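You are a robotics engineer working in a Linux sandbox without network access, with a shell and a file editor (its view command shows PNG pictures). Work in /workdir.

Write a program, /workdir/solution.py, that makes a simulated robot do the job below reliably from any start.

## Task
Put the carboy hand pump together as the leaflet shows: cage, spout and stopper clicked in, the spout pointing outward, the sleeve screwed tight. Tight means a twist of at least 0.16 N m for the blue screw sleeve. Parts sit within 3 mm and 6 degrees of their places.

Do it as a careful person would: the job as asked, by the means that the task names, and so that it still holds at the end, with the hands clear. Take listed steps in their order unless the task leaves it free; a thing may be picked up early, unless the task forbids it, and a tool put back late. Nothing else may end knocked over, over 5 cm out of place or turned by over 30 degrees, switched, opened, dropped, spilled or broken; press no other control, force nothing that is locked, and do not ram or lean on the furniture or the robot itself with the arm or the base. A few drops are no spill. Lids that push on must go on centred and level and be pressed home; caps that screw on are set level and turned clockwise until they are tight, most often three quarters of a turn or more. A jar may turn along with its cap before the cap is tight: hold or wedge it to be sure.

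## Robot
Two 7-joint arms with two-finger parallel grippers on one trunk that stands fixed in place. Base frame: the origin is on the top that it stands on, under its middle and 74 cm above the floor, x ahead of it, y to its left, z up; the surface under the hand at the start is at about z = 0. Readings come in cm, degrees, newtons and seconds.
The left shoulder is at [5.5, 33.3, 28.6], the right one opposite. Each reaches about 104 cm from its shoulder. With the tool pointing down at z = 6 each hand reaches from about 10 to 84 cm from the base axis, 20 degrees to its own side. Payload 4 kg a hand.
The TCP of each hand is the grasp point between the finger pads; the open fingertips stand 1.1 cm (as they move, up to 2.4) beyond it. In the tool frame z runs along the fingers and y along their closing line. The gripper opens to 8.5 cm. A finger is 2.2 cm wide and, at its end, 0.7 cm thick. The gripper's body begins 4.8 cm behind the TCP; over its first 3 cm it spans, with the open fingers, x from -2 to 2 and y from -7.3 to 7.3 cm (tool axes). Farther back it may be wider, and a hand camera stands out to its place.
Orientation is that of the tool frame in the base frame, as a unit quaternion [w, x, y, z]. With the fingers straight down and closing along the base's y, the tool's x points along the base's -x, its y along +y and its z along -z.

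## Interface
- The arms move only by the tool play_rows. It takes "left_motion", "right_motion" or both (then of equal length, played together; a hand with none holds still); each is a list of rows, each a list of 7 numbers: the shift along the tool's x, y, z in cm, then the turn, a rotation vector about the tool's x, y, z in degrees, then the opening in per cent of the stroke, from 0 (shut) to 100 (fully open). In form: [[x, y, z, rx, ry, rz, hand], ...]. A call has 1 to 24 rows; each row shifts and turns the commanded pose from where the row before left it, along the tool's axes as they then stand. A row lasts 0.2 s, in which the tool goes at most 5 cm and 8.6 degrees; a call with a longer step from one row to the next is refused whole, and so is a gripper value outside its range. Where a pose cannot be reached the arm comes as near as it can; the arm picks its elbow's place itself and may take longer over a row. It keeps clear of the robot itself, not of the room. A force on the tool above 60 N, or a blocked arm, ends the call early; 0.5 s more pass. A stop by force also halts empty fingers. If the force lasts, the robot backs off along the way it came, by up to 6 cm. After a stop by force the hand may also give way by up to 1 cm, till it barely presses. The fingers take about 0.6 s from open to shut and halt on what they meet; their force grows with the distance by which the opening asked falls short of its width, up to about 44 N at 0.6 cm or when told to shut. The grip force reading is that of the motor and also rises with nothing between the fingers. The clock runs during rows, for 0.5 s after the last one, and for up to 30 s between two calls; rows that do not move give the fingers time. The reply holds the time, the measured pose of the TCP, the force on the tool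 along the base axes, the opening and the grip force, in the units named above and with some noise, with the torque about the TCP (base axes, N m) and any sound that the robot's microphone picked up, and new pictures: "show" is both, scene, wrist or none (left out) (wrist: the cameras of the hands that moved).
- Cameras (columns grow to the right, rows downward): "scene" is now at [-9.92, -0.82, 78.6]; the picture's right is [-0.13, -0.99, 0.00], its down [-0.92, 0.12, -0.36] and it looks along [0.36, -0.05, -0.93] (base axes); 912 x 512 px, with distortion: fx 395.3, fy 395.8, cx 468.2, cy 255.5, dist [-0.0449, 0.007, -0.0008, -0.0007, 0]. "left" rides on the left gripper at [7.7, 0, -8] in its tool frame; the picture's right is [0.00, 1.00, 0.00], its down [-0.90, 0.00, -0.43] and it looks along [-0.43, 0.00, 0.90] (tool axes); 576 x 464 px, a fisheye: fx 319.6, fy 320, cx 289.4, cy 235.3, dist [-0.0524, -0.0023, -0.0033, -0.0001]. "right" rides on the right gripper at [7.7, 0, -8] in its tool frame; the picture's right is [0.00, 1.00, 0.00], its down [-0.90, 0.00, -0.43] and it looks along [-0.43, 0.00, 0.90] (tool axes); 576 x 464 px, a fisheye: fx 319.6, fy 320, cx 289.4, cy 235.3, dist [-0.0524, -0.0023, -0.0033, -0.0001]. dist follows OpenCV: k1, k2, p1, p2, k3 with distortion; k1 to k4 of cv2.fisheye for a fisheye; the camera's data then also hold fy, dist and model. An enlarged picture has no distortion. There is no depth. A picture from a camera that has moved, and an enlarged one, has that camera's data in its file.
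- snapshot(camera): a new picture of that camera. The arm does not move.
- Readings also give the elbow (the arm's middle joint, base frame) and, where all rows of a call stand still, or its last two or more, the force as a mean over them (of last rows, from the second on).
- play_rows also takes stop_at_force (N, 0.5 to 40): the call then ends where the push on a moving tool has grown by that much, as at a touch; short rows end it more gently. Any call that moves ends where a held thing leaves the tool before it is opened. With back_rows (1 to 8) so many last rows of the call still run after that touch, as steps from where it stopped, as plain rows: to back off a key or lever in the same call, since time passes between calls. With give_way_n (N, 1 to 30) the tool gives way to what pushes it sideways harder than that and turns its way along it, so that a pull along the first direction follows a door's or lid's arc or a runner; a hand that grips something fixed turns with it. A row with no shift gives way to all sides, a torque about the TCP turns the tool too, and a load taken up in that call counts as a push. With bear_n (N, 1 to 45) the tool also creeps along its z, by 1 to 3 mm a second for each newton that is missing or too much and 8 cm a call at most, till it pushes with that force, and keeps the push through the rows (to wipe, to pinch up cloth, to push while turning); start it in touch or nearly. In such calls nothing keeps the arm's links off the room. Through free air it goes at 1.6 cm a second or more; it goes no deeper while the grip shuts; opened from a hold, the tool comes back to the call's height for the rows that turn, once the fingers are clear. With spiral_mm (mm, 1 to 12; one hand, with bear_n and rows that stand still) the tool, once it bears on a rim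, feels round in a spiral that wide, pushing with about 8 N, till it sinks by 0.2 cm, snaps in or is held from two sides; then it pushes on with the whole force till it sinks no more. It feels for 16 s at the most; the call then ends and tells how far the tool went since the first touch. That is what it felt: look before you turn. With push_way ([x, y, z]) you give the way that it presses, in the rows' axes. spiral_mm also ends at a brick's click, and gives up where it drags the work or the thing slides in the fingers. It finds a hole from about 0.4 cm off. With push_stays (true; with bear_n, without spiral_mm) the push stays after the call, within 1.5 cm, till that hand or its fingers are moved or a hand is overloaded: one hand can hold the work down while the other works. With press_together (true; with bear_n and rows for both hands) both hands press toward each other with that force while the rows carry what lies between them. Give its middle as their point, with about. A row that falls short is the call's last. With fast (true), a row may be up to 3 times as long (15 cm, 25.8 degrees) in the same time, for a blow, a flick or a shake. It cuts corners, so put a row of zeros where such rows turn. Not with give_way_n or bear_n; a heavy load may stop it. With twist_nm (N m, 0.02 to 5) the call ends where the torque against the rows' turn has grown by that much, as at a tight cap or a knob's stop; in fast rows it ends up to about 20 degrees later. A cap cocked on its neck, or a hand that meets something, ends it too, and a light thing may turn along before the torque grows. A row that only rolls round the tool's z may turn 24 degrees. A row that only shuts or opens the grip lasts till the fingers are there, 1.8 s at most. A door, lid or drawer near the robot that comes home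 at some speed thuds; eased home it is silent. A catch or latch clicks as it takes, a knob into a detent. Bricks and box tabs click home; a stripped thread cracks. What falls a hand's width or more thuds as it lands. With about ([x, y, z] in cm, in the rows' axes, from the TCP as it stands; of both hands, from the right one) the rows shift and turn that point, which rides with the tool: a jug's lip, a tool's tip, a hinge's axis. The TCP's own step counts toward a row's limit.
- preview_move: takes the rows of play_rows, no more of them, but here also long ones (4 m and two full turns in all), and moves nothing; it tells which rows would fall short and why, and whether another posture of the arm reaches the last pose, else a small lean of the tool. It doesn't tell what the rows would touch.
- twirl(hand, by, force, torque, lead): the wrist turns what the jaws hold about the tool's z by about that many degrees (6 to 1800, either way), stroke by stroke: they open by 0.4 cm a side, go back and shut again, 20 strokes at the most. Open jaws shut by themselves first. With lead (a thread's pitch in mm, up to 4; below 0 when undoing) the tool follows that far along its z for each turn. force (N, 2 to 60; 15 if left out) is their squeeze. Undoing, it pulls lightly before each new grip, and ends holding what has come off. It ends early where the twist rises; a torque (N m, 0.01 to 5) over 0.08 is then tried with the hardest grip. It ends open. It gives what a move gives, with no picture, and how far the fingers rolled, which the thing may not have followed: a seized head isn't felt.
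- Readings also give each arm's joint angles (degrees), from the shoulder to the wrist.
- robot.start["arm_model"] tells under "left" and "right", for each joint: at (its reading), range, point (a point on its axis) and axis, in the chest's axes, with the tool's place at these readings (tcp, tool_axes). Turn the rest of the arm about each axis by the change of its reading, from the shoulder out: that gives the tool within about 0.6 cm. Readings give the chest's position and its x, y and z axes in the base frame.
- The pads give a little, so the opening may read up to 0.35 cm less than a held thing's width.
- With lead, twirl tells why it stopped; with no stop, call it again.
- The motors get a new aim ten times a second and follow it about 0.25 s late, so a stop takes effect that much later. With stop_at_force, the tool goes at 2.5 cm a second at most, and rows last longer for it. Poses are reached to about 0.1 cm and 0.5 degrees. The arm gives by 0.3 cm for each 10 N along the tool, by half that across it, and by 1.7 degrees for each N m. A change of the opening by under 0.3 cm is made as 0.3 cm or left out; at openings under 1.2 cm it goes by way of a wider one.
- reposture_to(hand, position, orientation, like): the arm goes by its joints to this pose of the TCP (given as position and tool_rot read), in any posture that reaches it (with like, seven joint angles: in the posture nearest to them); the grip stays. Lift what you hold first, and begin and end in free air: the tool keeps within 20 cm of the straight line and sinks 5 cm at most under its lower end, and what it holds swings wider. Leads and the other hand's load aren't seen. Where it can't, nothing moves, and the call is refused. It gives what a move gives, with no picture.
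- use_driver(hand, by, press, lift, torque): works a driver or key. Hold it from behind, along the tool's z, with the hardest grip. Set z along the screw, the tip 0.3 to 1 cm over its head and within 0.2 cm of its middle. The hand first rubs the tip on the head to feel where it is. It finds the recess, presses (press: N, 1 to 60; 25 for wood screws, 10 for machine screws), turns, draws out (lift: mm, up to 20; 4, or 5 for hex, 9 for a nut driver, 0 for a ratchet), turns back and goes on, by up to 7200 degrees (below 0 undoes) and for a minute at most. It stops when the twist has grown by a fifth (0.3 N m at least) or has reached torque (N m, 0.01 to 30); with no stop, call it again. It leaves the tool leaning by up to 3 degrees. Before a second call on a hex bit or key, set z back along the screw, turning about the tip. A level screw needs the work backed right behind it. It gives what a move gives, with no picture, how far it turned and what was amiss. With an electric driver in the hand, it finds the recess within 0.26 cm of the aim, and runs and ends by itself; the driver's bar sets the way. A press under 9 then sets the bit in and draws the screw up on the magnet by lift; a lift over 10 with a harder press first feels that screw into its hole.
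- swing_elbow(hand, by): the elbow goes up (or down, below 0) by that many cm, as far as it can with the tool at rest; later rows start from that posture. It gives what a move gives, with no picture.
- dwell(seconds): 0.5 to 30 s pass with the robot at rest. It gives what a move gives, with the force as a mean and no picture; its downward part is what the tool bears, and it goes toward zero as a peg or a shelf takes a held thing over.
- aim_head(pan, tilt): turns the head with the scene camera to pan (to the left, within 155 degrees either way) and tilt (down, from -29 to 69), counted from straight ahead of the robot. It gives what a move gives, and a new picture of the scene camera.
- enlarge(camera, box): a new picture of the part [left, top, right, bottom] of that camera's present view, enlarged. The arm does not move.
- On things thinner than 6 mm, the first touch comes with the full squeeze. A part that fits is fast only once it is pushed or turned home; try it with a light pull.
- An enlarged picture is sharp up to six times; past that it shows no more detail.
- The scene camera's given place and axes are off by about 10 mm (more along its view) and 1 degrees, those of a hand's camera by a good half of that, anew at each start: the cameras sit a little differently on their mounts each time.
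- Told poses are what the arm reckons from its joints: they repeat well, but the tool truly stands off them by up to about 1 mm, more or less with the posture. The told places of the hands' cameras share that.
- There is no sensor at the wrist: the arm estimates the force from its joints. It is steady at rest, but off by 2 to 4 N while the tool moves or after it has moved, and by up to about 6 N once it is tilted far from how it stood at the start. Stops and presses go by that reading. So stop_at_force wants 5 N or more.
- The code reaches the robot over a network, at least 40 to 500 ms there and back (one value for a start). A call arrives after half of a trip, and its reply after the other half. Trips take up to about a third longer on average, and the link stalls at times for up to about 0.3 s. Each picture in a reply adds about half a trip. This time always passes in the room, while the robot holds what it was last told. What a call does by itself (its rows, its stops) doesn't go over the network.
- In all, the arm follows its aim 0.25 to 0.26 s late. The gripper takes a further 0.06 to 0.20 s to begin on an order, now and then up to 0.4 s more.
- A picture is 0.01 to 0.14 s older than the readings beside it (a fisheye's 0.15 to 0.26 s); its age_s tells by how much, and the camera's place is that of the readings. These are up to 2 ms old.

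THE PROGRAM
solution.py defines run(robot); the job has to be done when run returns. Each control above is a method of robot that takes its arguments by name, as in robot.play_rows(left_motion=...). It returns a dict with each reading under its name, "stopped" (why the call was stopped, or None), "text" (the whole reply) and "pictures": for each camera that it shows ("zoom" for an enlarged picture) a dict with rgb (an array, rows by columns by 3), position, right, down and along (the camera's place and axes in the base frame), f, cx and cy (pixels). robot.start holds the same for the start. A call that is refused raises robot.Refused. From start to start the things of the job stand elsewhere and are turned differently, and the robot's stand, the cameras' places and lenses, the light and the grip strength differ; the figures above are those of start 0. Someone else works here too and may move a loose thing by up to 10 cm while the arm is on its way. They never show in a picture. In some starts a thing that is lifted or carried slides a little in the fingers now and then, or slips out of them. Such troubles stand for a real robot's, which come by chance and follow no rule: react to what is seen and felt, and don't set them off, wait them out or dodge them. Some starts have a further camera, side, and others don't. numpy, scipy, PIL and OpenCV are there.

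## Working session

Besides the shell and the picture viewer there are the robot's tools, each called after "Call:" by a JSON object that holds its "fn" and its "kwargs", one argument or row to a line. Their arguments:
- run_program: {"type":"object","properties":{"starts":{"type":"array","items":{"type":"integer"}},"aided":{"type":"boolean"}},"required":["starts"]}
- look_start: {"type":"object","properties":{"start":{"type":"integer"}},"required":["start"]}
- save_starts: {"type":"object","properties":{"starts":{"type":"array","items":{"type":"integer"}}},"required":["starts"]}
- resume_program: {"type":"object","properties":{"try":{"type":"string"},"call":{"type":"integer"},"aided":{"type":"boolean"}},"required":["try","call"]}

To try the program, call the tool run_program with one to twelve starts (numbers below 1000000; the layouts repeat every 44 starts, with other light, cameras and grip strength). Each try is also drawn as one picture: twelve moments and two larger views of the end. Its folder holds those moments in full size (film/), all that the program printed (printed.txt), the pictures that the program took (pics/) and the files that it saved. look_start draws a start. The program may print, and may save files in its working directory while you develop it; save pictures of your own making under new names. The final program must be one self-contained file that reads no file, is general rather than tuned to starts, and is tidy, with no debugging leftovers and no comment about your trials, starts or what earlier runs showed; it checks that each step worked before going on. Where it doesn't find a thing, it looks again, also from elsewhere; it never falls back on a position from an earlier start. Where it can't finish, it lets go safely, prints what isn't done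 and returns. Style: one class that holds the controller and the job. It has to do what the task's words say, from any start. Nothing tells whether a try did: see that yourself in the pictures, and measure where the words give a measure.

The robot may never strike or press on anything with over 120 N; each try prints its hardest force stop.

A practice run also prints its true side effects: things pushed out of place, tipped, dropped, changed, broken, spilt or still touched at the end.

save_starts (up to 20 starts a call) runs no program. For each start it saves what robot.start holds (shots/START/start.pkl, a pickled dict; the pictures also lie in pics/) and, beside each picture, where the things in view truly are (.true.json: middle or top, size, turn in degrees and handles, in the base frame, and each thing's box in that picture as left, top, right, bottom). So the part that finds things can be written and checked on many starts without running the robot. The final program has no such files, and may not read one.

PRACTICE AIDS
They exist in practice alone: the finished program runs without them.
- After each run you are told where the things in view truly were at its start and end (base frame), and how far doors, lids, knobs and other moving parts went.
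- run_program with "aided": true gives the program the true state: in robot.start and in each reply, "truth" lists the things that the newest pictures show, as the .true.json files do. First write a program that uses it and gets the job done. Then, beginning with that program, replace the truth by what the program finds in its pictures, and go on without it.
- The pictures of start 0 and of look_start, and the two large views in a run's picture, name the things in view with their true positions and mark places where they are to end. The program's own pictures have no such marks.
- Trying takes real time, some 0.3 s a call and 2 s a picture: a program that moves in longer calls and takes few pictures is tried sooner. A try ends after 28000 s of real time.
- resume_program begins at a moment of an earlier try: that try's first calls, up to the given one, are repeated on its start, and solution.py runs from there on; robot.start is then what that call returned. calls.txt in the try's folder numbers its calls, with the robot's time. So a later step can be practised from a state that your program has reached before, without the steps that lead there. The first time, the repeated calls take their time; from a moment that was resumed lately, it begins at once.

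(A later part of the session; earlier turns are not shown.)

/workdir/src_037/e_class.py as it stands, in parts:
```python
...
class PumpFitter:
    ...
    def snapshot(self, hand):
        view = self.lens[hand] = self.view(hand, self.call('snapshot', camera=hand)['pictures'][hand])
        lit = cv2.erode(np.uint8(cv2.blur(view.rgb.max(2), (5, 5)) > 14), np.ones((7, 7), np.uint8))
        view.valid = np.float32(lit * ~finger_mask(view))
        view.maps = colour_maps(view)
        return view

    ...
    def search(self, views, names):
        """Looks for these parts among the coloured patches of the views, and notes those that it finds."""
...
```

```bash
cd /workdir; sed -n '250,662p' src/f_job.py
```

```text
        pose, lean, choice = self.poses[name], lean_of(self.poses[name]), None
        for way, goal in self.relocations(name, np.inf if lean < 30 else lean + 5):
            if any((abs(difference(twin, pose)) < [2, 2, 2, 20, 20, 20]).all() for twin in twins(name, goal)):
                continue
            choice = choice or (way, goal)
            if lean_of(goal) < lean - 30 or self.within_reach(name, goal):
                choice = way, goal
                break
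        if choice:
            way, goal = choice
            self.pick(name, way)
            if not self.put_down(way.hand, goal):
                raise Setback(f'the {name} cannot be set down as planned')
        return choice is not None

    def approach_pump(self, hand, stance):
        """Takes a hand to where it can go into this stance, and makes sure that the pump still stands there."""
        self.travel(hand, stance.above, stance.hover)
        before = self.poses['body']
        change = self.look_at(hand, 'body')
        if norm(change[:3]) > 1 or abs(change[5]) > 10:
            raise Setback('the body has moved')
        return self.poses['body'] @ inverse(before) @ stance.pose

    def steady(self, hand, name, stance):
        """Pinches the pump so that it stays put while the other hand works."""
        poses, width = steadying(name)
        self.set_jaws(hand, width + 1.6)
        self.approach_pump(hand, stance)
        target = self.poses['body'] @ poses[stance.index]
        self.ease(hand, target @ shift(z=-5))
        self.ease(hand, target)
        self.set_jaws(hand, 0)
        self.holder = hand
        if abs(self.width(hand) - width) > .35:
            raise Setback('the steadying hand missed its hold')

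    def release_pump(self):
        """Takes the steadying hand, if there is one, off the pump."""
        hand, self.holder = self.holder, None
        if hand:
            self.let_go(hand, back=6)

    def take_stand(self, name, plan, opening):
        """Brings both hands to where the plan for a seated part has them; gives the working hand's target."""
        before = self.poses['body']
        if plan.hold:
            self.park(plan.hand)
            self.steady(OTHER[plan.hand], name, plan.hold)
        else:
            self.park(OTHER[plan.hand])
        self.set_jaws(plan.hand, opening)
        self.approach_pump(plan.hand, plan.stance)
        return self.poses['body'] @ inverse(before) @ plan.stance.pose

    def press(self, hand, limit):
        """Pushes down harder and harder till something snaps in."""
        snaps = self.snaps
        for force in (*range(12, limit - 2, 6), limit):
            self.bear_down(hand, force)
            if self.snaps > snaps:
                break
        self.rise(hand, .03 * force)

    def press_with_tips(self, name):
        """Presses a part home with shut fingertips till it snaps in."""
        plan = self.arrange_empty(name, presses(name))
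        hand, target = plan.hand, self.take_stand(name, plan, 5)
        self.set_jaws(hand, 0)
        self.ease(hand, raised(target, 2.5))
        snaps = self.snaps
        if self.feel_down(hand, target, 1.2):
            self.press(hand, 45)
        if self.snaps > snaps:
            self.clicked.add(name)
        self.rise(hand, 5)
        self.set_jaws(hand, 5)
        self.release_pump()
        if name not in self.clicked:
            raise Setback(f'the {name} does not click in')

    def carry_to_pump(self, hand):
        """Brings the held part above its seat; gives the stance, and that of the other hand if it is needed."""
        load = self.held[hand]
        for _ in range(3):
            place = self.workplace(hand, load.name, self.poses['body'], 0)
            stance = place and self.placing(hand, load.name, grip_at(inverse(load.pose), load.width),
                                            self.poses['body'], place[1], self.joints(hand), 0)
            if stance is None:
                break
            self.travel(hand, stance.above, stance.hover)
            change = self.look_at(hand, 'body')
            if norm(change[:3]) < .8 and abs(change[5]) < 8 and not self.see_from_side(hand):
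                return stance, place[0]
            self.park(OTHER[hand])
        raise Setback(f'the {load.name} cannot be brought to its seat')

    def peek(self, hand, name):
        """Looks at the pump from a little to the side, from where this part or else its empty seat shows well."""
        gap, options, seat = self.gauge(hand), [], self.poses['body'] @ PARTS[name].seat
        mouth = None if name in self.fitted else carry(seat, circle(.8, PARTS[name].entry + .1, 12)[0])
        for x, y, _ in grid([0, 2.5, -2.5], [3.5, -3.5, 0]):
            pose = self.tcp(hand) @ shift(x, y)
            joints = self.posture_near(hand, pose, self.joints(hand))
            room = 0 if joints is None else gap(joints).min()
            if room > .8:
                hidden = self.hidden(name, pose, self.width(hand), mouth, self.held[hand])
                options.append(Record(pose=pose, cost=hidden - room / 20 + abs(x) / 20 + .3 * (y == 0)))
        if options:
            self.ease(hand, min(options, key=lambda option: option.cost).pose)
        change = self.look_at(hand, 'body')
        if norm(change[:3]) > 1.2 or abs(change[5]) > 12:
            raise Setback('the body has moved')

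    def insert(self, hand, stance):
        """Lines the held part up with its seat by sight and lowers it in, feeling for the hole if it catches."""
        load = self.held[hand]
        spec = PARTS[load.name]
        for attempt in range(3):
            self.peek(hand, load.name)
            seat = twins(load.name, self.poses['body'] @ spec.seat)[stance.index]
            self.ease(hand, raised(seat @ inverse(load.pose), spec.entry + 2.5))
            self.check_hold(hand)
            target = seat @ inverse(load.pose)
            self.ease(hand, raised(target, spec.entry + .9))
            touched = self.feel_down(hand, target, .6)
            if (attempt or self.holder) and self.tcp(hand)[2, 3] - target[2, 3] > spec.slack:
                self.bear_down(hand, 9, np.zeros((2, 6)), spiral_mm=2 + attempt)
            if touched and self.tcp(hand)[2, 3] - target[2, 3] < spec.slack and self.width(hand) > load.width - .45:
                return
            self.glide(hand, raised(target, spec.entry + 3), .5)
        raise Setback(f'the {load.name} does not go in')

    def inspect(self, hand, name):
        """The fit of a part on the pump, with how far it is off in the body's axes and whether it counts as seated."""
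        self.peek(hand, name)
        body = self.poses['body']
        seat = body @ self.fitted[name]
        view = self.zoom(hand, carry(seat, SKINS[name]), 1.2)
        others = self.screens(name, view.eye[:3, 3], carry(seat, MIDDLES[name]))
        slack = [.05, .05, .5, 2, 2, 10 if name == 'spout' else .1]
        fit = max((fit_edges(view, SHAPES[name], raised(seat, height), slack, others=others)
                   for height in (0, .35, .7)), key=lambda each: each.quality)
        fit.share = colour_share(view, name, fit.pose, others)
        fit.shown = fit.quality > .55 and fit.share > .28
        fit.error = difference(self.fitted[name], inverse(body) @ fit.pose)
        askew = fit.error[2] > PARTS[name].slack + .15 or fit.error[2] > .1 and norm(fit.error[3:5]) > 6
        fit.seated = fit.shown and not (askew and fit.quality > .7)
        return fit

    def confirm(self, name, hand=None):
        """Makes sure that a part shows in its seat, to this hand or else from close by; if not, it counts as loose."""
        self.fitted.setdefault(name, PARTS[name].seat)
        if hand and self.inspect(hand, name).seated or name in self.clicked:
            return
        hand = self.face(name)
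        fit = hand and self.inspect(hand, name)
        if not (fit and fit.seated):
            del self.fitted[name]
            if fit and fit.shown:
                self.poses[name] = fit.pose
            raise Setback(f'the {name} is not in its seat')

    # Turning the sleeve and the pump

    def close_on_pump(self, hand):
        self.set_jaws(hand, 0)
        if abs(self.width(hand) - PARTS['sleeve'].width) > .35:
            raise Setback('the fingers missed the pump')

    def take_pump(self, hand, stance):
        """Grips the pump in this stance, by its sleeve or its neck; gives the hand."""
        self.park(OTHER[hand])
        self.set_jaws(hand, 7.6)
        target = self.approach_pump(hand, stance)
        self.ease(hand, target @ shift(z=-5))
        self.ease(hand, target)
        self.close_on_pump(hand)
        return hand

    def take_sleeve(self, angle):
        """Grips the sleeve so as to roll it clockwise by this angle or a part of it; gives the hand and that roll."""
        pump = spheres(self.surface('body'), .03)
        poses = twins('sleeve', self.pose_of('sleeve')) @ SLEEVE_GRIP.pose
        poses = [pose for pose in poses if gripper_gap(pose, 7.6, pump, 0) > .5]
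        for roll in angle * np.array([1, .6, .3]):
            choice = self.handiest(poses, 7.6, ['body'], 6, roll=roll, least=.5)
            if choice:
                return self.take_pump(*choice), roll
        raise Setback('no hand can turn the sleeve')

    @staticmethod
    def rolls(angle, step=20):
        """Rows that roll the tool by this angle: clockwise from above, when it points down."""
        count = int(abs(angle) / step) + 1
        return np.tile([0, 0, 0, 0, 0, angle / count], (count, 1))

    def run_down(self, angle):
        """Notes that the sleeve went on by this angle."""
        self.fitted['sleeve'] = shift(z=max(SLEEVE_HOME, self.fitted['sleeve'][2, 3] - angle / 360 * THREAD_PITCH))

    def run_sleeve(self):
        """One long stroke of the sleeve with one hand; tells whether the body has begun to turn along."""
        hand, roll = self.take_sleeve(270)
        self.bear_down(hand, 7, self.rolls(roll))
        self.let_go(hand, 6)
        followed = wrap(-self.look_at(hand, 'body', unsure=True)[5] - roll / 2) + roll / 2
        self.run_down(roll - followed)
        return followed > 20 and self.fitted['sleeve'][2, 3] < SLEEVE_HOME + .5

    def move_pump(self, goal):
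        """Lifts the pump a little by its sleeve and sets it down in this pose."""
        for _ in range(6):
            step = difference(self.poses['body'], goal)
            if norm(step[:3]) < .8 and abs(step[5]) < 5:
                return
            hand, roll = self.take_sleeve(-np.clip(step[5], -170, 170))
            grip = inverse(self.tcp(hand)) @ self.poses['body']
            target = nudge(self.tcp(hand), np.r_[step[:2], 0, 0, 0, -roll])
            self.rise(hand, .6)
            self.glide(hand, raised(target, .6), 1, stop_at_force=15)
            self.feel_down(hand, raised(self.tcp(hand), -.6), 0)
            self.poses['body'] = standing(self.tcp(hand) @ grip)
            self.let_go(hand, 6)
            self.look_at(hand, 'body', unsure=True)
        raise Setback('the pump does not come along')

    def make_room(self, name):
        """Moves the pump away from a loose part, by its sleeve or else its neck; tells whether there was a way."""
        body, others, gap = self.poses['body'], self.obstacles(['body']), self.apart(name, 'body')
        poses = [body @ shift(z=5.8) @ tool(heading, pitch) @ shift(z=.8 - fingertip(6))
                 for heading in range(0, 360, 15) for pitch in (0, 25, 50, 60)]
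        goals = [goal for _, goal in self.pump_goals([0]) if self.apart(name, 'body', goal) > gap + 2]
        for goal in sorted(goals, key=lambda goal: -min(gap + 6, self.apart(name, 'body', goal))):
            if 'sleeve' in self.fitted:
                self.move_pump(goal)
                return True
            way = goal @ inverse(body)
            free = [pose for pose in poses
                    if all(gripper_gap(way @ pose @ shift(z=back), 7.6, others, 0) > .3 for back in (0, -7))]
            choice = self.handiest(free, 7.6, hover=7, along=True)
            if choice:
                hand = self.take_pump(*choice)
                self.glide(hand, raised(way @ self.tcp(hand), .1), .6, stop_at_force=15)
                self.poses['body'] = way @ self.poses['body']
                self.let_go(hand, back=7)
                self.look_at(hand, 'body', unsure=True)
                return True
        return False

    def wind_up(self, hand):
        """One stroke against the steadying hand, which gauges the twist; tells whether the sleeve came tight."""
        other, loads, turned = OTHER[hand], [], 0
        across = self.poses['body'][:3, 1]
        self.close_on_pump(hand)
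        self.rise(hand, -.12)
        idle = self.force(other) @ across
        while turned < TIGHTENING_STROKE:
            step = 8 if loads and loads[-1] < 1.5 else 3
            self.play(hand, self.rolls(step))
            turned += step
            loads.append(self.force(other) @ across - idle)
            if loads[-1] > TIGHT_PUSH:
                break
        self.set_jaws(hand, 7.6)
        self.run_down(turned)
        if loads[-1] <= TIGHT_PUSH:
            self.play(hand, self.rolls(-turned))
            self.rise(hand, .12)
        return loads[-1] > TIGHT_PUSH

    def screw_sleeve(self):
        """Runs the sleeve down till the body turns along, then tightens it against the other hand."""
        any(self.run_sleeve() for _ in range(8))
        plan = self.arrange_empty('sleeve', [SLEEVE_GRIP])
        hand, target = plan.hand, self.take_stand('sleeve', plan, 7.6)
        self.ease(hand, raised(target, 5))
        self.ease(hand, target)
        tight = any(self.wind_up(hand) for _ in range(40))
        self.rise(hand, 6)
        self.release_pump()
        self.fitted['sleeve'] = shift(z=SLEEVE_HOME)
        if not tight or self.inspect(hand, 'sleeve').error[2] > .3:
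            raise Setback('the sleeve does not screw home')

    # The job

    def fetch(self, name):
        """Takes the part up in a grip that it can be seated with; gives the hand."""
        hand = (self.setbacks or name in ('spout', 'stopper') or lean_of(self.poses[name]) > 3) and self.face(name)
        if hand:
            self.look_at(hand, name, unsure=True)
        if self.apart(name, 'body') < .5 and self.poses[name][2, 3] < 4:
            self.make_room(name)
        for _ in range(6):
            plan = self.arrange(name, lambda: self.picks(name))
            if plan:
                self.pick(name, plan.option)
                return plan.hand
            gaps = {each: self.apart(name, each) for each in self.poses if each == name or each != 'spout'}
            if not any(self.make_room(name) if each == 'body' else self.relay(each)
                       for each in sorted(gaps, key=gaps.get) if gaps[each] < (11 if each == 'body' else 5)):
                break
        raise Setback(f'the {name} cannot be taken up')

    def fit(self, name):
        """Takes a part to its seat and leaves it there; gives the hand."""
        spec, hand = PARTS[name], self.fetch(name)
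        stance, hold = self.carry_to_pump(hand)
        if hold:
            self.steady(OTHER[hand], name, hold)
        snaps = self.snaps
        self.insert(hand, stance)
        if hold and self.snaps == snaps and lean_of(self.tcp(hand)) > 145:
            self.press(hand, 36)
        self.let_go(hand, max(4, np.ptp(SKINS[name][:, 2]) - spec.heights[0] + 2))
        self.fitted[name] = spec.seat
        if self.snaps > snaps:
            self.clicked.add(name)
        self.release_pump()
        return hand

    def find_missing(self, needed):
        """If the place of a needed part is not known, looks for all parts whose places are not known."""
        known = {*self.poses, *self.fitted, *(load.name for load in self.held.values() if load)}
        if not known.issuperset(needed):
            self.survey([name for name in PARTS if name not in known])

    def step(self, name):
        """Does what is still to do for one part."""
        if self.setbacks in (2, 5):
            self.survey([each for each in PARTS if each not in self.fitted])
        self.find_missing(['body', name])
        if 'body' not in self.poses:
            raise Setback('the body is not to be seen')
        self.confirm(name, self.fit(name) if name in self.poses else None)
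        if name == 'sleeve':
            self.screw_sleeve()
        if PARTS[name].clicks and name not in self.clicked:
            self.press_with_tips(name)

    def free_hands(self):
        """Lifts the hands clear of everything, sets down whatever they hold and opens them."""
        for hand in OTHER:
            if self.width(hand) < .5:
                self.held[hand] = None
            if self.held[hand]:
                lowest = carry(self.tcp(hand) @ self.held[hand].pose, SKINS[self.held[hand].name])[:, 2].min()
                self.rise(hand, max(0, 15 - lowest))
            elif self.tcp(hand)[2, 3] < 17 and hand != self.holder:
                self.rise(hand, .03 * max(0, self.force(hand)[2] - 5))
                self.set_jaws(hand, max(self.opening[hand], self.width(hand) + 1))
                self.glide(hand, self.tcp(hand) @ shift(z=-3), 1, stop_at_force=15)
                self.rise(hand, max(0, 17 - self.tcp(hand)[2, 3]))
        self.release_pump()
        for hand in OTHER:
            if self.held[hand]:
                self.set_aside(hand)
            self.set_jaws(hand, max(self.opening[hand], 4))

    def set_aside(self, hand):
        """Sets the held part down at a free place, or failing that straight below."""
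        load, place = self.held[hand], self.tcp(hand)[:3, 3] * [1, 1, 0]
        self.find_missing(['body'])
        self.see_from_side(hand)
        self.park(OTHER[hand])
        if not any(self.put_down(hand, goal) for landing in landings(load.name, self.tcp(hand) @ load.pose)
                   if can_land(load.name, landing, grip_at(inverse(load.pose), load.width))
                   for goal in self.free_spots(load.name, landing, place)):
            self.glide(hand, raised(self.tcp(hand), 3 - self.tcp(hand)[2, 3]), .4, stop_at_force=6)
            self.let_go(hand, 14)

    def persist(self, what, action, tries):
        """Does the action, starting afresh with free hands after each setback; tells whether it got done."""
        for self.setbacks in range(tries):
            try:
                if self.setbacks:
                    self.free_hands()
                action()
                return True
            except TROUBLES as trouble:
                print(f'{what}: {trouble}')
        return False

    def draw_back(self):
        self.free_hands()
        for hand in sorted(OTHER, key=lambda each: -self.tcp(each)[2, 3]):
            self.park(hand)

    def get_ready(self):
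        """Lifts the hands over the leaflet, finds the body and calibrates both cameras on it."""
        for hand in OTHER:
            if self.top is None:
                self.rise(hand, max(0, 35 - self.tcp(hand)[2, 3]))
        self.survey(['body'])
        if 'body' not in self.poses or self.leaflet is None:
            raise Setback('the body or the leaflet is not to be seen')
        for hand in OTHER:
            if hand not in self.calibrated:
                self.calibrate(hand)
        self.find_missing(PARTS)

    def work(self):
        todo = list(ORDER)
        if self.persist('looking round', self.get_ready, 4):
            while todo and self.persist(todo[0], lambda: self.step(todo[0]), 8):
                todo.pop(0)
        self.persist('drawing back', self.draw_back, 3)
        print(f'Not done: {", ".join(todo)}.' if todo else 'The pump is put together.')


def run(robot):
    PumpFitter(robot).work()
```

```bash
cd /workdir; cat src/b_parts.py; sed -n '1,95p' src/e_class.py; sed -n '142,247p' src/f_job.py
```

```text
SPOUT_SOCKET, VENT_SOCKET = 5.44, -4.87
SHAPES = {
    'body': [lathe([(3.42, 0), (3.42, 2.75), (2.68, 3.3), (2.68, 5.25), (3.02, 5.65), (3.02, 6.0), (2.62, 6.0),
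                    (2.62, 7.3)], [(2.33, 6.0, 7.3)],
                   [(3.42, 0), (3.42, 2.75), (3.02, 5.65), (3.02, 6.0), (2.61, 7.3), (2.33, 7.22)]),
             lathe([(1.07, 6.0), (1.07, 6.8)], [(.4, 6.0, 6.8)], [(1.07, 6.8), (.4, 6.7)]),
             lathe([(1.05, 3.45), (1.05, 6.2)], [(.62, 4.4, 6.2)], [(1.05, 3.45), (1.04, 6.2), (.62, 6.1)],
                   shift(SPOUT_SOCKET)),
             lathe([(.8, 3.75), (.8, 5.6)], [(.4, 4.7, 5.6)], [(.8, 3.75), (.79, 5.6), (.4, 5.5)], shift(VENT_SOCKET)),
             *tube(.5, [(2.6, 4.7), (4.5, 4.7)]), *tube(.48, [(-2.6, 4.1), (-4.2, 4.1)])],
    'valve': [lathe([(.37, 0), (.37, .7), (.94, .7), (.94, 1.03), (.6, 1.03), (.6, 1.9), (.5, 2.0)])],
    'cage': [lathe([(1.5, 0), (1.5, 2.6)], [(1.08, 0, 2.3)], [(1.5, 0), (1.5, 2.5), (1.4, 2.6), (1.08, 0)])],
    'bellows': [lathe([(2.2, 0), (2.26, .06), (2.26, 4.36), (2.2, 4.6)], [(1.49, 0, 4.6), (1.72, 4.33, 4.6)],
                      [(2.26, .06), (2.2, 4.6), (1.72, 4.6), (1.49, 4.3)])],
    'top': [lathe([(1.35, 0), (1.49, .2), (1.49, .8), (2.36, .8), (2.46, .9), (2.46, 1.18), (2.06, 1.18), (2.06, 3.25),
                   (1.8, 3.7)], rims=[(1.35, 0), (2.46, .92), (2.44, 1.18), (2.06, 1.18), (1.79, 3.7)])],
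    'sleeve': [lathe([(3.0, 0), (3.0, 5.08), (2.8, 5.3)], [(2.7, 0, 4.9), (2.11, 4.9, 5.3)],
                     [(3.0, 0), (3.0, 5.08), (2.8, 5.3), (2.7, 0), (2.11, 5.3)])],
    'spout': [lathe([(.5, 0), (.6, .1), (.6, 1.8), (.9, 1.8), (.9, 2.4), (.6, 2.4)],
                    rims=[(.5, 0), (.6, 1.8), (.9, 1.8), (.9, 2.4), (.6, 2.4)]),
              *tube(.6, [(0, 2.4), (0, 5.9), (.2, 6.7), (.75, 7.28), (1.55, 7.5), (5.25, 7.17), (5.95, 6.85),
                         (6.38, 6.25), (6.68, 4.6)])],
    'stopper': [lathe([(.37, 0), (.37, .8), (.8, .8), (.8, 1.92), (.73, 2.0)], rims=[(.37, 0), (.8, .8), (.73, 1.98)])],
}
SPOUT_ARCH = shift(3.4, 0, 7.33) @ spin(y=95)
SPOUT_DROOP = shift(z=.15) @ spin(y=6)
STOPPER_RING = shift(-6.06, 0, .1)
SPOUT_STAND = [lathe([(1, -.1), (1, 1.75)]), lathe([(.77, -.2), (.77, .8)], pose=STOPPER_RING),
               *(lathe([(.68, -.1), (.68, 4.5)], pose=shift(6.65, y)) for y in (-.45, .45))]


def part(colour, tilts, width=0., heights=(), seat=(0, 0), entry=0., slack=.3, clicks=False):
    """How a part looks and rests, where it is gripped, its seat (x, z) on the body and how far it goes in."""
    return Record(colour=colour, rests=[spin(*tilt) if np.ndim(tilt) else spin(y=tilt) for tilt in tilts], width=width,
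                  heights=heights, seat=shift(seat[0], 0, seat[1]), entry=entry, slack=slack, clicks=clicks)


PARTS = {
    'body': part('blue', [0]),
    'valve': part('red', [0, 180, 51, 109], 1.2, (1.15, 1.4), (0, 6.1), .7),
    'cage': part('white', [0, 180, 90], 3.0, (1.55, 1.8), (0, 6.0), 2.1, .4, True),
    'bellows': part('pale', [0, 90], 4.5, (3.0, 2.6), (0, 6.0), 2.6),
    'top': part('white', [0, 180, 100, 40], 4.1, (1.7, 2.2), (0, 9.82), .8),
    'sleeve': part('blue', [0, 180, 90], 6.0, (2.6, 3.2), (0, 6.97), 6.6),
    'spout': part('white', [0, (93, 0), (-93, 0)], 1.2, (4.4, 3.6, 2.8), (SPOUT_SOCKET, 4.4), 1.8, 1., True),
    'stopper': part('red', [0, 180, 90], 1.6, (1.05, 1.3), (VENT_SOCKET, 4.8), .8, .45, True),
}
WAISTS = {'valve': {1.2: (1.5, 1.8), 1.88: (.87,)}, 'cage': {3.0: (1.3, .6, 2)}, 'bellows': {4.5: (2.3, 1.2, 3.4)},
          'top': {4.1: (2, 2.7), 4.92: (1,), 2.98: (.3,)}, 'sleeve': {6.0: (2.5, 1.2, 3.8)},
          'stopper': {1.6: (1.5, 1.15)}}
ORDER = list(PARTS)[1:]
OTHER = {'left': 'right', 'right': 'left'}
STROKE = 8.5
CAMERA = 7.7, 0, -8
TRAY_FLOOR = .4
TRAY = 12, 9
LEAFLET_SLOPE = .51
RIB_ALLOWANCE = .14
SLEEVE_HOME = 6.0
THREAD_PITCH = .3
TIGHTENING_STROKE = 32
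TIGHT_PUSH = 4.5
PRESS_POINTS = {'cage': (0, 0, 2.6), 'spout': (1.2, 0, 8.1), 'stopper': (0, 0, 2)}


class Setback(Exception):
    """A step did not work out as it should."""


TROUBLES = Setback, ArithmeticError, LookupError, ValueError, cv2.error


class PumpFitter:
    """The controller of both arms, and the job."""

    def __init__(self, robot):
        self.robot, self.state = robot, robot.start
        self.arms = {hand: unfold_arm(self.state['arm_model'][hand], self.state['chest position']) for hand in OTHER}
        self.opening = {hand: STROKE for hand in OTHER}
        self.mount = {hand: np.zeros(6) for hand in OTHER}
        self.held = {hand: None for hand in OTHER}
        self.barred = {hand: [] for hand in OTHER}
        self.lens, self.gains, self.calibrated = {}, {}, set()
        self.poses, self.fitted, self.clicked = {}, {}, set()
        self.leaflet, self.trays, self.stand, self.top = None, [], None, None
        self.snaps, self.setbacks, self.holder = 0, 0, None

    # Readings and single calls

    def call(self, control, **arguments):
        try:
            reply = getattr(self.robot, control)(**arguments)
        except self.robot.Refused as refusal:
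            raise Setback(f'{control} was refused: {refusal}') from refusal
        if 'left_position' in reply:
            self.state = reply
        self.snaps += sum('snap' in line for line in reply['text'].split('\n') if line.startswith('heard'))
        return reply

    @staticmethod
    def side(hand):
        return 1 if hand == 'left' else -1

    def tcp(self, hand):
        w, x, y, z = self.state[f'{hand}_tool_rot']
        pose = shift(*self.state[f'{hand}_position'])
        pose[:3, :3] = Rotation.from_quat([x, y, z, w]).as_matrix()
        return pose

    def joints(self, hand):
        return np.array(self.state[f'{hand}_joint angles'])

    def width(self, hand):
        return self.state[f'{hand}_gripper_width']

    def force(self, hand):
        return np.array(self.state[f'{hand}_ft_force'])

    def play(self, hand, steps, **options):
        """Plays rows with the present opening; tells why they were stopped, if they were."""
        rows = [[*map(float, step), 100 * self.opening[hand] / STROKE] for step in steps]
        for first in range(0, len(rows), 24):
            stopped = self.call('play_rows', **{f'{hand}_motion': rows[first:first + 24]}, **options)['stopped']
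            if stopped:
                return stopped
        return None

    def set_jaws(self, hand, opening):
        self.opening[hand] = float(min(opening, STROKE))
        self.play(hand, np.zeros((2, 6)))

    def glide(self, hand, target, step=2., **options):
        """Takes the tool straight to the target."""
        way = inverse(self.tcp(hand)) @ target
        turn = Rotation.from_matrix(way[:3, :3]).as_rotvec(degrees=True)
        count = int(max(norm(way[:3, 3]) / step, norm(turn) / 6)) + 1
        return self.play(hand, [np.r_[way[:3, 3] @ spin(*turn * row / count)[:3, :3], turn] / count
                                for row in range(count)], **options)

    def ease(self, hand, target):
        """Glides to a target that should be reached without touching anything."""
        if self.glide(hand, target, .6, stop_at_force=10) or norm(difference(self.tcp(hand), target)[:3]) > .5:
            raise Setback(f'the {hand} hand did not get through')

    def feel_down(self, hand, target, beyond):
        """Lowers the tool gently to the target and on by that much at most; tells whether it touched."""
        height = self.tcp(hand)[2, 3] - target[2, 3]
        if height > 2 and self.glide(hand, raised(target, 1.2), max(.2, height / 24), stop_at_force=6):
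            return True
        return bool(self.glide(hand, raised(target, -beyond), .15, stop_at_force=6))

    def rise(self, hand, height):
        self.glide(hand, raised(self.tcp(hand), height))

    def bear_down(self, hand, force, steps=np.zeros((5, 6)), **options):
        return self.play(hand, steps, bear_n=force, push_way=(-self.tcp(hand)[2, :3]).tolist(), **options)

    # What stands in the way

    def floor(self, pose):
    def pick(self, name, way):
        hand, grip, stance = way.hand, way.grip, way.stance
        self.park(OTHER[hand])
        self.set_jaws(hand, way.opening)
        self.travel(hand, stance.above, stance.hover)
        self.look_at(hand, name)
        twin = twins(name, self.poses[name])[stance.index]
        target, hover = twin @ grip.pose, stance.hover[2, 3] - stance.pose[2, 3]
        change = difference(stance.pose, target)
        if norm(change[:3]) > .6 or norm(change[3:]) > 8:
            raise Setback(f'the {name} has moved')
        self.ease(hand, target @ inverse(stance.pose) @ stance.hover)
        self.ease(hand, target)
        self.set_jaws(hand, 0)
        del self.poses[name]
        if abs(self.width(hand) - grip.width) > .35:
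            raise Setback(f'the fingers missed the {name}')
        pose = inverse(self.tcp(hand)) @ twin
        pose[1, 3] = inverse(grip.pose)[1, 3]
        edge_on = name == 'spout' and not sideways(name, grip.pose)
        self.held[hand] = Record(name=name, pose=pose, width=grip.width, edge_on=edge_on)
        self.glide(hand, raised(self.tcp(hand), hover), 1)
        self.check_hold(hand)

    def see_load(self, hand):
        """Sees how the held part sits in the fingers, unless it is the spout edge on; tells whether it is there."""
        load, tcp = self.held[hand], self.tcp(hand)
        pose = tcp @ load.pose
        fit = not load.edge_on and self.fit_held(self.zoom(hand, self.surface(load.name, pose), .9), load.name, pose)
        if fit:
            load.pose = inverse(tcp) @ fit.pose
        return (fit or load.name == 'spout') and abs(self.width(hand) - load.width) < .45

    def see_from_side(self, hand):
        """Has the other hand look at the spout, if that is held edge on; tells whether it has sagged in the fingers."""
        load, tcp, other = self.held[hand], self.tcp(hand), OTHER[hand]
        pose, pads = tcp @ load.pose, tcp @ shift(z=1.2)
        middle = shift(*carry(pose, MIDDLES[load.name]))
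        views = [middle @ tool(yaw_of(pose) + side * heading, pitch) @ shift(12 - pitch / 5, 0, -10)
                 for side, heading, pitch in product((1, -1), range(50, 131, 10), (15, 30, 45))]
        stance = load.edge_on and self.stance(other, views, [STROKE], np.r_[self.obstacles(), self.arm_now(hand)], 1,
                                              least=1.2)
        if not stance or self.route(other, stance.joints) is None:
            return False
        self.set_jaws(other, STROKE)
        self.travel(other, stance.joints, stance.pose)
        view = self.zoom(other, self.surface(load.name, pose), 2.5)
        others = self.screens(load.name, view.eye[:3, 3], middle[:3, 3])
        guesses = [raised(pads @ spin(y=turn) @ inverse(pads) @ pose, -slide)
                   for turn, slide in product(range(-21, 22, 7), (0, .6, 1.2, 1.8))]
        fit = max((fit_edges(view, SHAPES[load.name], guess, [1, .1, 1, .5, 10, 2], tcp, others) for guess in guesses),
                  key=lambda each: each.score)
        sagged = fit.quality > .55 and norm(difference(pose, fit.pose)[:3]) > .3
        if sagged:
            load.pose = inverse(tcp) @ fit.pose
        return sagged

    def check_hold(self, hand):
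        if not self.see_load(hand):
            raise Setback(f'the {self.held[hand].name} has slipped')

    def fit_held(self, view, name, pose):
        """The fit of a part between the fingers: as it was gripped or, if that matches less well, slid."""
        def best_of(steps, axes, slack):
            return max((fit_edges(view, SHAPES[name], shift(*axes[:3, :3] @ step) @ pose, [*slack, .3, .5, .3], axes,
                                  reach=.12) for step in steps), key=lambda each: each.score)

        fit = best_of(grid([0, -.15, .15], 0), view.tcp, [.15, .1, .05])
        strayed = norm(difference(pose, fit.pose)[:3]) > .18
        if strayed or fit.quality < .88:
            plumb = view.tcp @ spin(y=np.degrees(np.arctan2(-view.tcp[2, 0], -view.tcp[2, 2])))
            slid = best_of(grid(0, 0, np.arange(-1.2 if fit.quality < .6 else .3, 2.2, .3)), plumb, [.06, .1, .2])
            if (slid.score - fit.score) / (abs(fit.score) + 2) > (-.1 if strayed else .18):
                fit = slid
        return fit if fit.quality > .45 else None

    def let_go(self, hand, height=0, back=0):
        """Opens the fingers a little, draws the hand back along them and then up."""
        self.set_jaws(hand, self.width(hand) + 1)
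        load, self.held[hand] = self.held[hand], None
        if load and sideways(load.name, inverse(load.pose)):
            back, height = 4, height - 2
        if back:
            self.glide(hand, self.tcp(hand) @ shift(z=-back), 1.5)
        if height:
            self.glide(hand, raised(self.tcp(hand), height), 1.5)

    def put_down(self, hand, goal):
        """Sets the held part down in this resting pose, if the hand can; tells whether it did."""
        name, width = self.held[hand].name, self.width(hand)
        stance = self.stance(hand, twins(name, goal) @ inverse(self.held[hand].pose), [width + 1, width + .1],
                             np.r_[self.obstacles(), self.parked(OTHER[hand])], 5, least=-.05, like=self.joints(hand))
        if stance is None or self.route(hand, stance.above) is None:
            return False
        self.travel(hand, stance.above, stance.hover)
        self.see_load(hand)
        target = twins(name, goal)[stance.index] @ inverse(self.held[hand].pose)
        self.ease(hand, raised(target, 5))
        self.feel_down(hand, target, .05)
        if name == 'spout' and lean_of(goal) < 10 and self.tcp(hand)[2, 3] - target[2, 3] > 1:
            self.bear_down(hand, 9, np.zeros((2, 6)), spiral_mm=5)
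        self.let_go(hand, 6)
        self.poses[name] = goal
        self.look_at(hand, name, unsure=True)
        return True
```

```bash
cd /workdir; cat > solution.py <<'E'
def run(robot):
    s = robot.start
    print({k: s[k] for k in ('time','left_position','left_tool_rot','left_ft_force','left_wrist_torque','left_gripper_width','stopped')})
    print(s['text'][:400])
    r = robot.snapshot(camera='left')
    for t in r.get('truth', []):
        print(t)
E
```

```text
(no output)
```

Call:
{"fn": "resume_program", "kwargs": {
  "try": "038_start116",
  "call": 231,
  "aided": true
}}

```text
start 116: the program ran to its end; ended at 398 s after 1 calls; force stops 0; side effects: cp sleeve is still touched; picture: runs/039_start116/film.png
truly, at the start (base frame, cm): hand pump body middle [51.2, -4.5, 3.7], turned -175.0 degrees; red mushroom valve middle [28.5, -5.7, 1.4], turned 76.0 degrees; pale blue bellows middle [20.9, -2.8, 2.7], turned -105.0 degrees; white push top middle [70.2, -8.8, 2.3], turned 134.0 degrees; white valve cage middle [22.7, 5.1, 1.7], turned 47.0 degrees; blue screw sleeve middle [66.3, 4.8, 3.1], turned 64.0 degrees; white spout middle [76.5, 0.1, 4.6], turned 89.0 degrees; red vent stopper middle [72.0, -2.4, 1.2], turned -158.0 degrees; hand pump leaflet middle [44.0, 24.8, 13.3], turned -2.0 degrees; valve parts tray middle [25.8, -3.8, 0.7], turned -10.0 degrees; spout parts tray middle [71.7, -1.0, 2.5], turned -1.0 degrees
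truly, at the end (base frame, cm): hand pump body middle [51.2, -4.4, 3.7], turned -175.0 degrees; pale blue bellows middle [51.5, -4.3, 8.3], turned 95.0 degrees; white push top middle [51.4, -4.4, 11.7], turned 154.0 degrees; white valve cage middle [51.5, -4.4, 7.3], turned -23.0 degrees; blue screw sleeve middle [51.3, -4.4, 10.8], turned 23.0 degrees; white spout middle [76.5, 0.1, 4.6], turned 89.0 degrees; red vent stopper middle [71.9, -2.3, 1.2], turned 118.0 degrees; spout parts tray middle [71.7, -1.0, 2.5], turned -1.0 degrees; valve parts tray middle [25.8, -3.8, 0.7], turned -10.0 degrees; hand pump leaflet middle [44.0, 24.8, 13.3], turned -2.0 degrees
truly, parts that move: carboy pump slides from 0 (shut) to 30 (open) mm: -0 at the start, -0 to -0 on the way, -0 at the end
{'time': 398.4, 'left_position': [51.35, -4.56, 12.72], 'left_tool_rot': [0.001, 0.939, -0.344, -0.001], 'left_ft_force': [2.0, 0.2, 0.7], 'left_wrist_torque': [0.07, 0.23, -0.01], 'left_gripper_width': 5.96, 'stopped': None}
time: 398.4
left_position: [51.35, -4.56, 12.72]
left_tool_rot: [0.001, 0.939, -0.344, -0.001]
left_ft_force: [2.0, 0.2, 0.7]
left_wrist_torque: [0.07, 0.23, -0.01]
left_gripper_width: 5.96
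left_finger_force: 40.6
left_joint angles: [38.5, 46.8, -1.8, 69.1, 1.3, 64.2, -0.1]
left_elbow: [30.3, 14.31, 57.39]
right_position: [28.03, -32.89, 35.97]
right_tool_rot: [0.0, 0.907, 0.42, 0.002]
right_ft_fo
{'name': 'hand pump body', 'centre': [51.2, -4.4, 3.7], 'size': [12.2, 6.8, 7.3], 'yaw': -175.0, 'tilt': 0, 'foot_top_z': [0.0, 7.3]}
{'name': 'red mushroom valve', 'centre': [51.6, -4.4, 7.1], 'size': [1.9, 1.9, 2.0], 'yaw': 65.0, 'tilt': 0, 'foot_top_z': [6.1, 8.1]}
{'name': 'pale blue bellows', 'centre': [51.5, -4.3, 8.3], 'size': [4.5, 4.5, 4.6], 'yaw': 95.0, 'tilt': 0, 'foot_top_z': [6.0, 10.6]}
{'name': 'white push top', 'centre': [51.4, -4.4, 11.7], 'size': [4.9, 4.9, 3.7], 'yaw': 154.0, 'tilt': 0, 'foot_top_z': [9.8, 13.5]}
{'name': 'white valve cage', 'centre': [51.5, -4.4, 7.3], 'size': [3.0, 3.0, 2.6], 'yaw': -23.0, 'tilt': 0, 'foot_top_z': [6.0, 8.6]}
{'name': 'blue screw sleeve', 'centre': [51.3, -4.4, 10.8], 'size': [6.0, 6.0, 5.3], 'yaw': 23.0, 'tilt': 0, 'foot_top_z': [8.1, 13.5]}
{'name': 'white spout', 'centre': [76.5, 0.1, 4.6], 'size': [8.1, 1.8, 8.1], 'yaw': 89.0, 'tilt': 1, 'foot_top_z': [0.5, 8.7]}
{'name': 'red vent stopper', 'centre': [71.9, -2.3, 1.2], 'size': [1.6, 1.6, 2.0], 'yaw': 118.0, 'tilt': 90, 'foot_top_z': [0.3, 2.2]}
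{'name': 'spout parts tray', 'centre': [71.7, -1.0, 2.5], 'size': [18.0, 24.0, 5.0], 'yaw': -1.0, 'tilt': 0, 'foot_top_z': [0.0, 5.1]}
{'name': 'valve parts tray', 'centre': [25.8, -3.8, 0.7], 'size': [18.0, 24.0, 1.3], 'yaw': -10.0, 'tilt': 0, 'foot_top_z': [0.0, 1.3]}
{'name': 'hand pump leaflet', 'centre': [44.0, 24.8, 13.3], 'size': [42.0, 19.3, 26.5], 'yaw': -2.0, 'tilt': 0, 'foot_top_z': [0.0, 26.5]}
```

Call:
{"fn": "resume_program", "kwargs": {
  "try": "038_start116",
  "call": 232,
  "aided": true
}}

```text
start 116: the program ran to its end; ended at 401 s after 1 calls; force stops 0; side effects: cp sleeve is still touched; picture: runs/040_start116/film.png
truly, at the start (base frame, cm): hand pump body middle [51.2, -4.5, 3.7], turned -175.0 degrees; red mushroom valve middle [28.5, -5.7, 1.4], turned 76.0 degrees; pale blue bellows middle [20.9, -2.8, 2.7], turned -105.0 degrees; white push top middle [70.2, -8.8, 2.3], turned 134.0 degrees; white valve cage middle [22.7, 5.1, 1.7], turned 47.0 degrees; blue screw sleeve middle [66.3, 4.8, 3.1], turned 64.0 degrees; white spout middle [76.5, 0.1, 4.6], turned 89.0 degrees; red vent stopper middle [72.0, -2.4, 1.2], turned -158.0 degrees; hand pump leaflet middle [44.0, 24.8, 13.3], turned -2.0 degrees; valve parts tray middle [25.8, -3.8, 0.7], turned -10.0 degrees; spout parts tray middle [71.7, -1.0, 2.5], turned -1.0 degrees
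truly, at the end (base frame, cm): hand pump body middle [51.1, -4.5, 3.7], turned -176.0 degrees; pale blue bellows middle [51.4, -4.5, 8.3], turned 96.0 degrees; white push top middle [51.4, -4.5, 11.7], turned 155.0 degrees; blue screw sleeve middle [51.4, -4.5, 9.6], turned 23.0 degrees; white spout middle [76.5, 0.1, 4.6], turned 89.0 degrees; red vent stopper middle [71.9, -2.3, 1.2], turned 118.0 degrees; spout parts tray middle [71.7, -1.0, 2.5], turned -1.0 degrees; valve parts tray middle [25.8, -3.8, 0.7], turned -10.0 degrees; hand pump leaflet middle [44.0, 24.8, 13.3], turned -2.0 degrees
{'time': 401.3, 'left_position': [51.44, -4.58, 11.5], 'left_tool_rot': [-0.001, 0.939, -0.344, -0.002], 'left_ft_force': [2.5, 0.6, 6.2], 'left_wrist_torque': [0.25, 0.73, 0.04], 'left_gripper_width': 5.96, 'stopped': None}
time: 401.3
left_position: [51.44, -4.58, 11.5]
left_tool_rot: [-0.001, 0.939, -0.344, -0.002]
left_ft_force: [2.5, 0.6, 6.2]
left_wrist_torque: [0.25, 0.73, 0.04]
left_gripper_width: 5.96
left_finger_force: 40.7
left_joint angles: [38.6, 47.8, -1.7, 69.6, 1.4, 62.8, -0.2]
left_elbow: [30.7, 14.01, 56.89]
right_position: [28.02, -32.89, 35.97]
right_tool_rot: [0.0, 0.907, 0.42, 0.002]
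right_ft_for
{'name': 'hand pump body', 'centre': [51.1, -4.5, 3.7], 'size': [12.2, 6.8, 7.3], 'yaw': -176.0, 'tilt': 0, 'foot_top_z': [0.0, 7.3]}
{'name': 'pale blue bellows', 'centre': [51.4, -4.5, 8.3], 'size': [4.5, 4.5, 4.6], 'yaw': 96.0, 'tilt': 0, 'foot_top_z': [6.0, 10.6]}
{'name': 'white push top', 'centre': [51.4, -4.5, 11.7], 'size': [4.9, 4.9, 3.7], 'yaw': 155.0, 'tilt': 0, 'foot_top_z': [9.8, 13.5]}
{'name': 'blue screw sleeve', 'centre': [51.4, -4.5, 9.6], 'size': [6.0, 6.0, 5.3], 'yaw': 23.0, 'tilt': 0, 'foot_top_z': [6.9, 12.2]}
{'name': 'white spout', 'centre': [76.5, 0.1, 4.6], 'size': [8.1, 1.8, 8.1], 'yaw': 89.0, 'tilt': 1, 'foot_top_z': [0.5, 8.7]}
{'name': 'red vent stopper', 'centre': [71.9, -2.3, 1.2], 'size': [1.6, 1.6, 2.0], 'yaw': 118.0, 'tilt': 90, 'foot_top_z': [0.3, 2.2]}
{'name': 'spout parts tray', 'centre': [71.7, -1.0, 2.5], 'size': [18.0, 24.0, 5.0], 'yaw': -1.0, 'tilt': 0, 'foot_top_z': [0.0, 5.1]}
{'name': 'valve parts tray', 'centre': [25.8, -3.8, 0.7], 'size': [18.0, 24.0, 1.3], 'yaw': -10.0, 'tilt': 0, 'foot_top_z': [0.0, 1.3]}
{'name': 'hand pump leaflet', 'centre': [44.0, 24.8, 13.3], 'size': [42.0, 19.3, 26.5], 'yaw': -2.0, 'tilt': 0, 'foot_top_z': [0.0, 26.5]}
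```

Call:
{"fn": "resume_program", "kwargs": {
  "try": "038_start116",
  "call": 233,
  "aided": true
}}

```text
start 116: the program ran to its end; ended at 406 s after 1 calls; force stops 0; side effects: cp sleeve is still touched; picture: runs/041_start116/film.png
truly, at the start (base frame, cm): hand pump body middle [51.2, -4.5, 3.7], turned -175.0 degrees; red mushroom valve middle [28.5, -5.7, 1.4], turned 76.0 degrees; pale blue bellows middle [20.9, -2.8, 2.7], turned -105.0 degrees; white push top middle [70.2, -8.8, 2.3], turned 134.0 degrees; white valve cage middle [22.7, 5.1, 1.7], turned 47.0 degrees; blue screw sleeve middle [66.3, 4.8, 3.1], turned 64.0 degrees; white spout middle [76.5, 0.1, 4.6], turned 89.0 degrees; red vent stopper middle [72.0, -2.4, 1.2], turned -158.0 degrees; hand pump leaflet middle [44.0, 24.8, 13.3], turned -2.0 degrees; valve parts tray middle [25.8, -3.8, 0.7], turned -10.0 degrees; spout parts tray middle [71.7, -1.0, 2.5], turned -1.0 degrees
truly, at the end (base frame, cm): hand pump body middle [51.0, -4.4, 12.7], turned -176.0 degrees; pale blue bellows middle [51.3, -4.4, 17.4], turned 96.0 degrees; white push top middle [51.2, -4.4, 20.7], turned 155.0 degrees; blue screw sleeve middle [51.3, -4.3, 18.6], turned 23.0 degrees; white spout middle [76.5, 0.1, 4.6], turned 89.0 degrees; red vent stopper middle [71.9, -2.3, 1.2], turned 118.0 degrees; spout parts tray middle [71.7, -1.0, 2.5], turned -1.0 degrees; hand pump leaflet middle [44.0, 24.8, 13.3], turned -2.0 degrees; valve parts tray middle [25.8, -3.8, 0.7], turned -10.0 degrees
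{'time': 405.9, 'left_position': [51.29, -4.46, 20.57], 'left_tool_rot': [-0.001, 0.939, -0.344, 0.001], 'left_ft_force': [3.1, 0.7, -2.1], 'left_wrist_torque': [-0.18, 0.49, -0.35], 'left_gripper_width': 5.96, 'stopped': None}
time: 405.9
left_position: [51.29, -4.46, 20.57]
left_tool_rot: [-0.001, 0.939, -0.344, 0.001]
left_ft_force: [3.1, 0.7, -2.1]
left_wrist_torque: [-0.18, 0.49, -0.35]
left_gripper_width: 5.96
left_finger_force: 40.6
left_joint angles: [38.7, 42.4, -1.9, 62.6, 1.6, 74.9, -0.3]
left_elbow: [28.5, 15.71, 59.59]
right_position: [28.03, -32.89, 35.97]
right_tool_rot: [0.0, 0.907, 0.42, 0.002]
right_ft_
{'name': 'hand pump body', 'centre': [50.9, -4.4, 12.7], 'size': [12.2, 6.8, 7.3], 'yaw': -176.0, 'tilt': 1, 'foot_top_z': [9.0, 16.4]}
{'name': 'pale blue bellows', 'centre': [51.3, -4.4, 17.4], 'size': [4.5, 4.5, 4.6], 'yaw': 96.0, 'tilt': 1, 'foot_top_z': [15.0, 19.7]}
{'name': 'white push top', 'centre': [51.2, -4.4, 20.7], 'size': [4.9, 4.9, 3.7], 'yaw': 155.0, 'tilt': 1, 'foot_top_z': [18.8, 22.6]}
{'name': 'blue screw sleeve', 'centre': [51.3, -4.3, 18.6], 'size': [6.0, 6.0, 5.3], 'yaw': 23.0, 'tilt': 1, 'foot_top_z': [15.9, 21.3]}
{'name': 'white spout', 'centre': [76.5, 0.1, 4.6], 'size': [8.1, 1.8, 8.1], 'yaw': 89.0, 'tilt': 1, 'foot_top_z': [0.5, 8.7]}
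{'name': 'red vent stopper', 'centre': [71.9, -2.3, 1.2], 'size': [1.6, 1.6, 2.0], 'yaw': 118.0, 'tilt': 90, 'foot_top_z': [0.3, 2.2]}
{'name': 'spout parts tray', 'centre': [71.7, -1.0, 2.5], 'size': [18.0, 24.0, 5.0], 'yaw': -1.0, 'tilt': 0, 'foot_top_z': [0.0, 5.1]}
{'name': 'hand pump leaflet', 'centre': [44.0, 24.8, 13.3], 'size': [42.0, 19.3, 26.5], 'yaw': -2.0, 'tilt': 0, 'foot_top_z': [0.0, 26.5]}
{'name': 'valve parts tray', 'centre': [25.8, -3.8, 0.7], 'size': [18.0, 24.0, 1.3], 'yaw': -10.0, 'tilt': 0, 'foot_top_z': [0.0, 1.3]}
```

```bash
cd /workdir; grep -n "glide" dev/dbg.py | head; sed -n '418,436p' src/e_class.py; cat runs/03[4-7]_*/*.log runs/03[4-7]_*/log* 2>/dev/null | grep "glide" | grep -v STOP | awk '{print}' | python3 -c "
import sys,re
rows=[]
for l in sys.stdin:
    m=re.search(r'off \[([^\]]*)\] F \[([^\]]*)\]',l)
    o=list(map(float,m.group(1).split())); f=list(map(float,m.group(2).split()))
    rows.append((o[2],f[2],l.strip()))
print(len(rows))
for r in sorted(rows,reverse=True)[:25]: print(r[2])
"; ls runs/037_start65; cat lg
```

```text
86:    def glide(s,hand,target,step=2.,**o):
87:        r=super().glide(hand,target,step,**o); d=difference(target,s.tcp(hand))
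88:        if r or norm(d[:3])>.25 or step<.3: s.say('glide',hand,'STOP' if r else '','off',d[:3],'F',s.force(hand),'w',s.width(hand))
    def look_at(self, hand, name, unsure=False):
        """Looks at a part where it was last seen and notes its pose; tells how far off that is."""
        pose, points = self.poses[name], self.surface(name)
        middle = carry(pose, MIDDLES[name])
        view = self.zoom(hand, points[norm(points[:, :2] - middle[:2], axis=1) < 7], 1.5)
        fit = self.recognise(view, name, [pose], 3.5)
        if unsure or fit is None or fit.quality < .72:
            guesses = self.guesses(name, middle)
            fit = best_fit([fit, self.recognise(view, name, guesses, 5.5),
                            lean_of(pose) > 10 and self.recognise(view, name, guesses[:1], .5)])
        if fit:
            self.note_pose(name, fit.pose)
        elif self.hidden(name, self.tcp(hand), self.width(hand)) < .6:
            del self.poses[name]
            self.search([self.snapshot(hand)], [name])
        if name not in self.poses:
            raise Setback(f'the {name} is not where it was')
        return difference(pose, self.poses[name])

0
calls.txt
film
film.png
log.pkl
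log.txt
pics
printed.txt
solution.py
state_105.pkl
state_153.pkl
state_177.pkl
state_202.pkl
state_347.pkl
state_415.pkl
state_79.pkl
#!/bin/bash
# lg RUN from to [grep-v pattern]
awk -F'[][]' -v a=$2 -v b=$3 '$2>=a && $2<=b' /workdir/runs/$1/log.txt | sed 's/array//g; s/np.float64//g; s/  */ /g; s/\[ /[/g; s/ \]/]/g' | grep -v -E "${4:-route|held#}" | cut -c1-${W:-150}grep: (standard input): binary file matches
```

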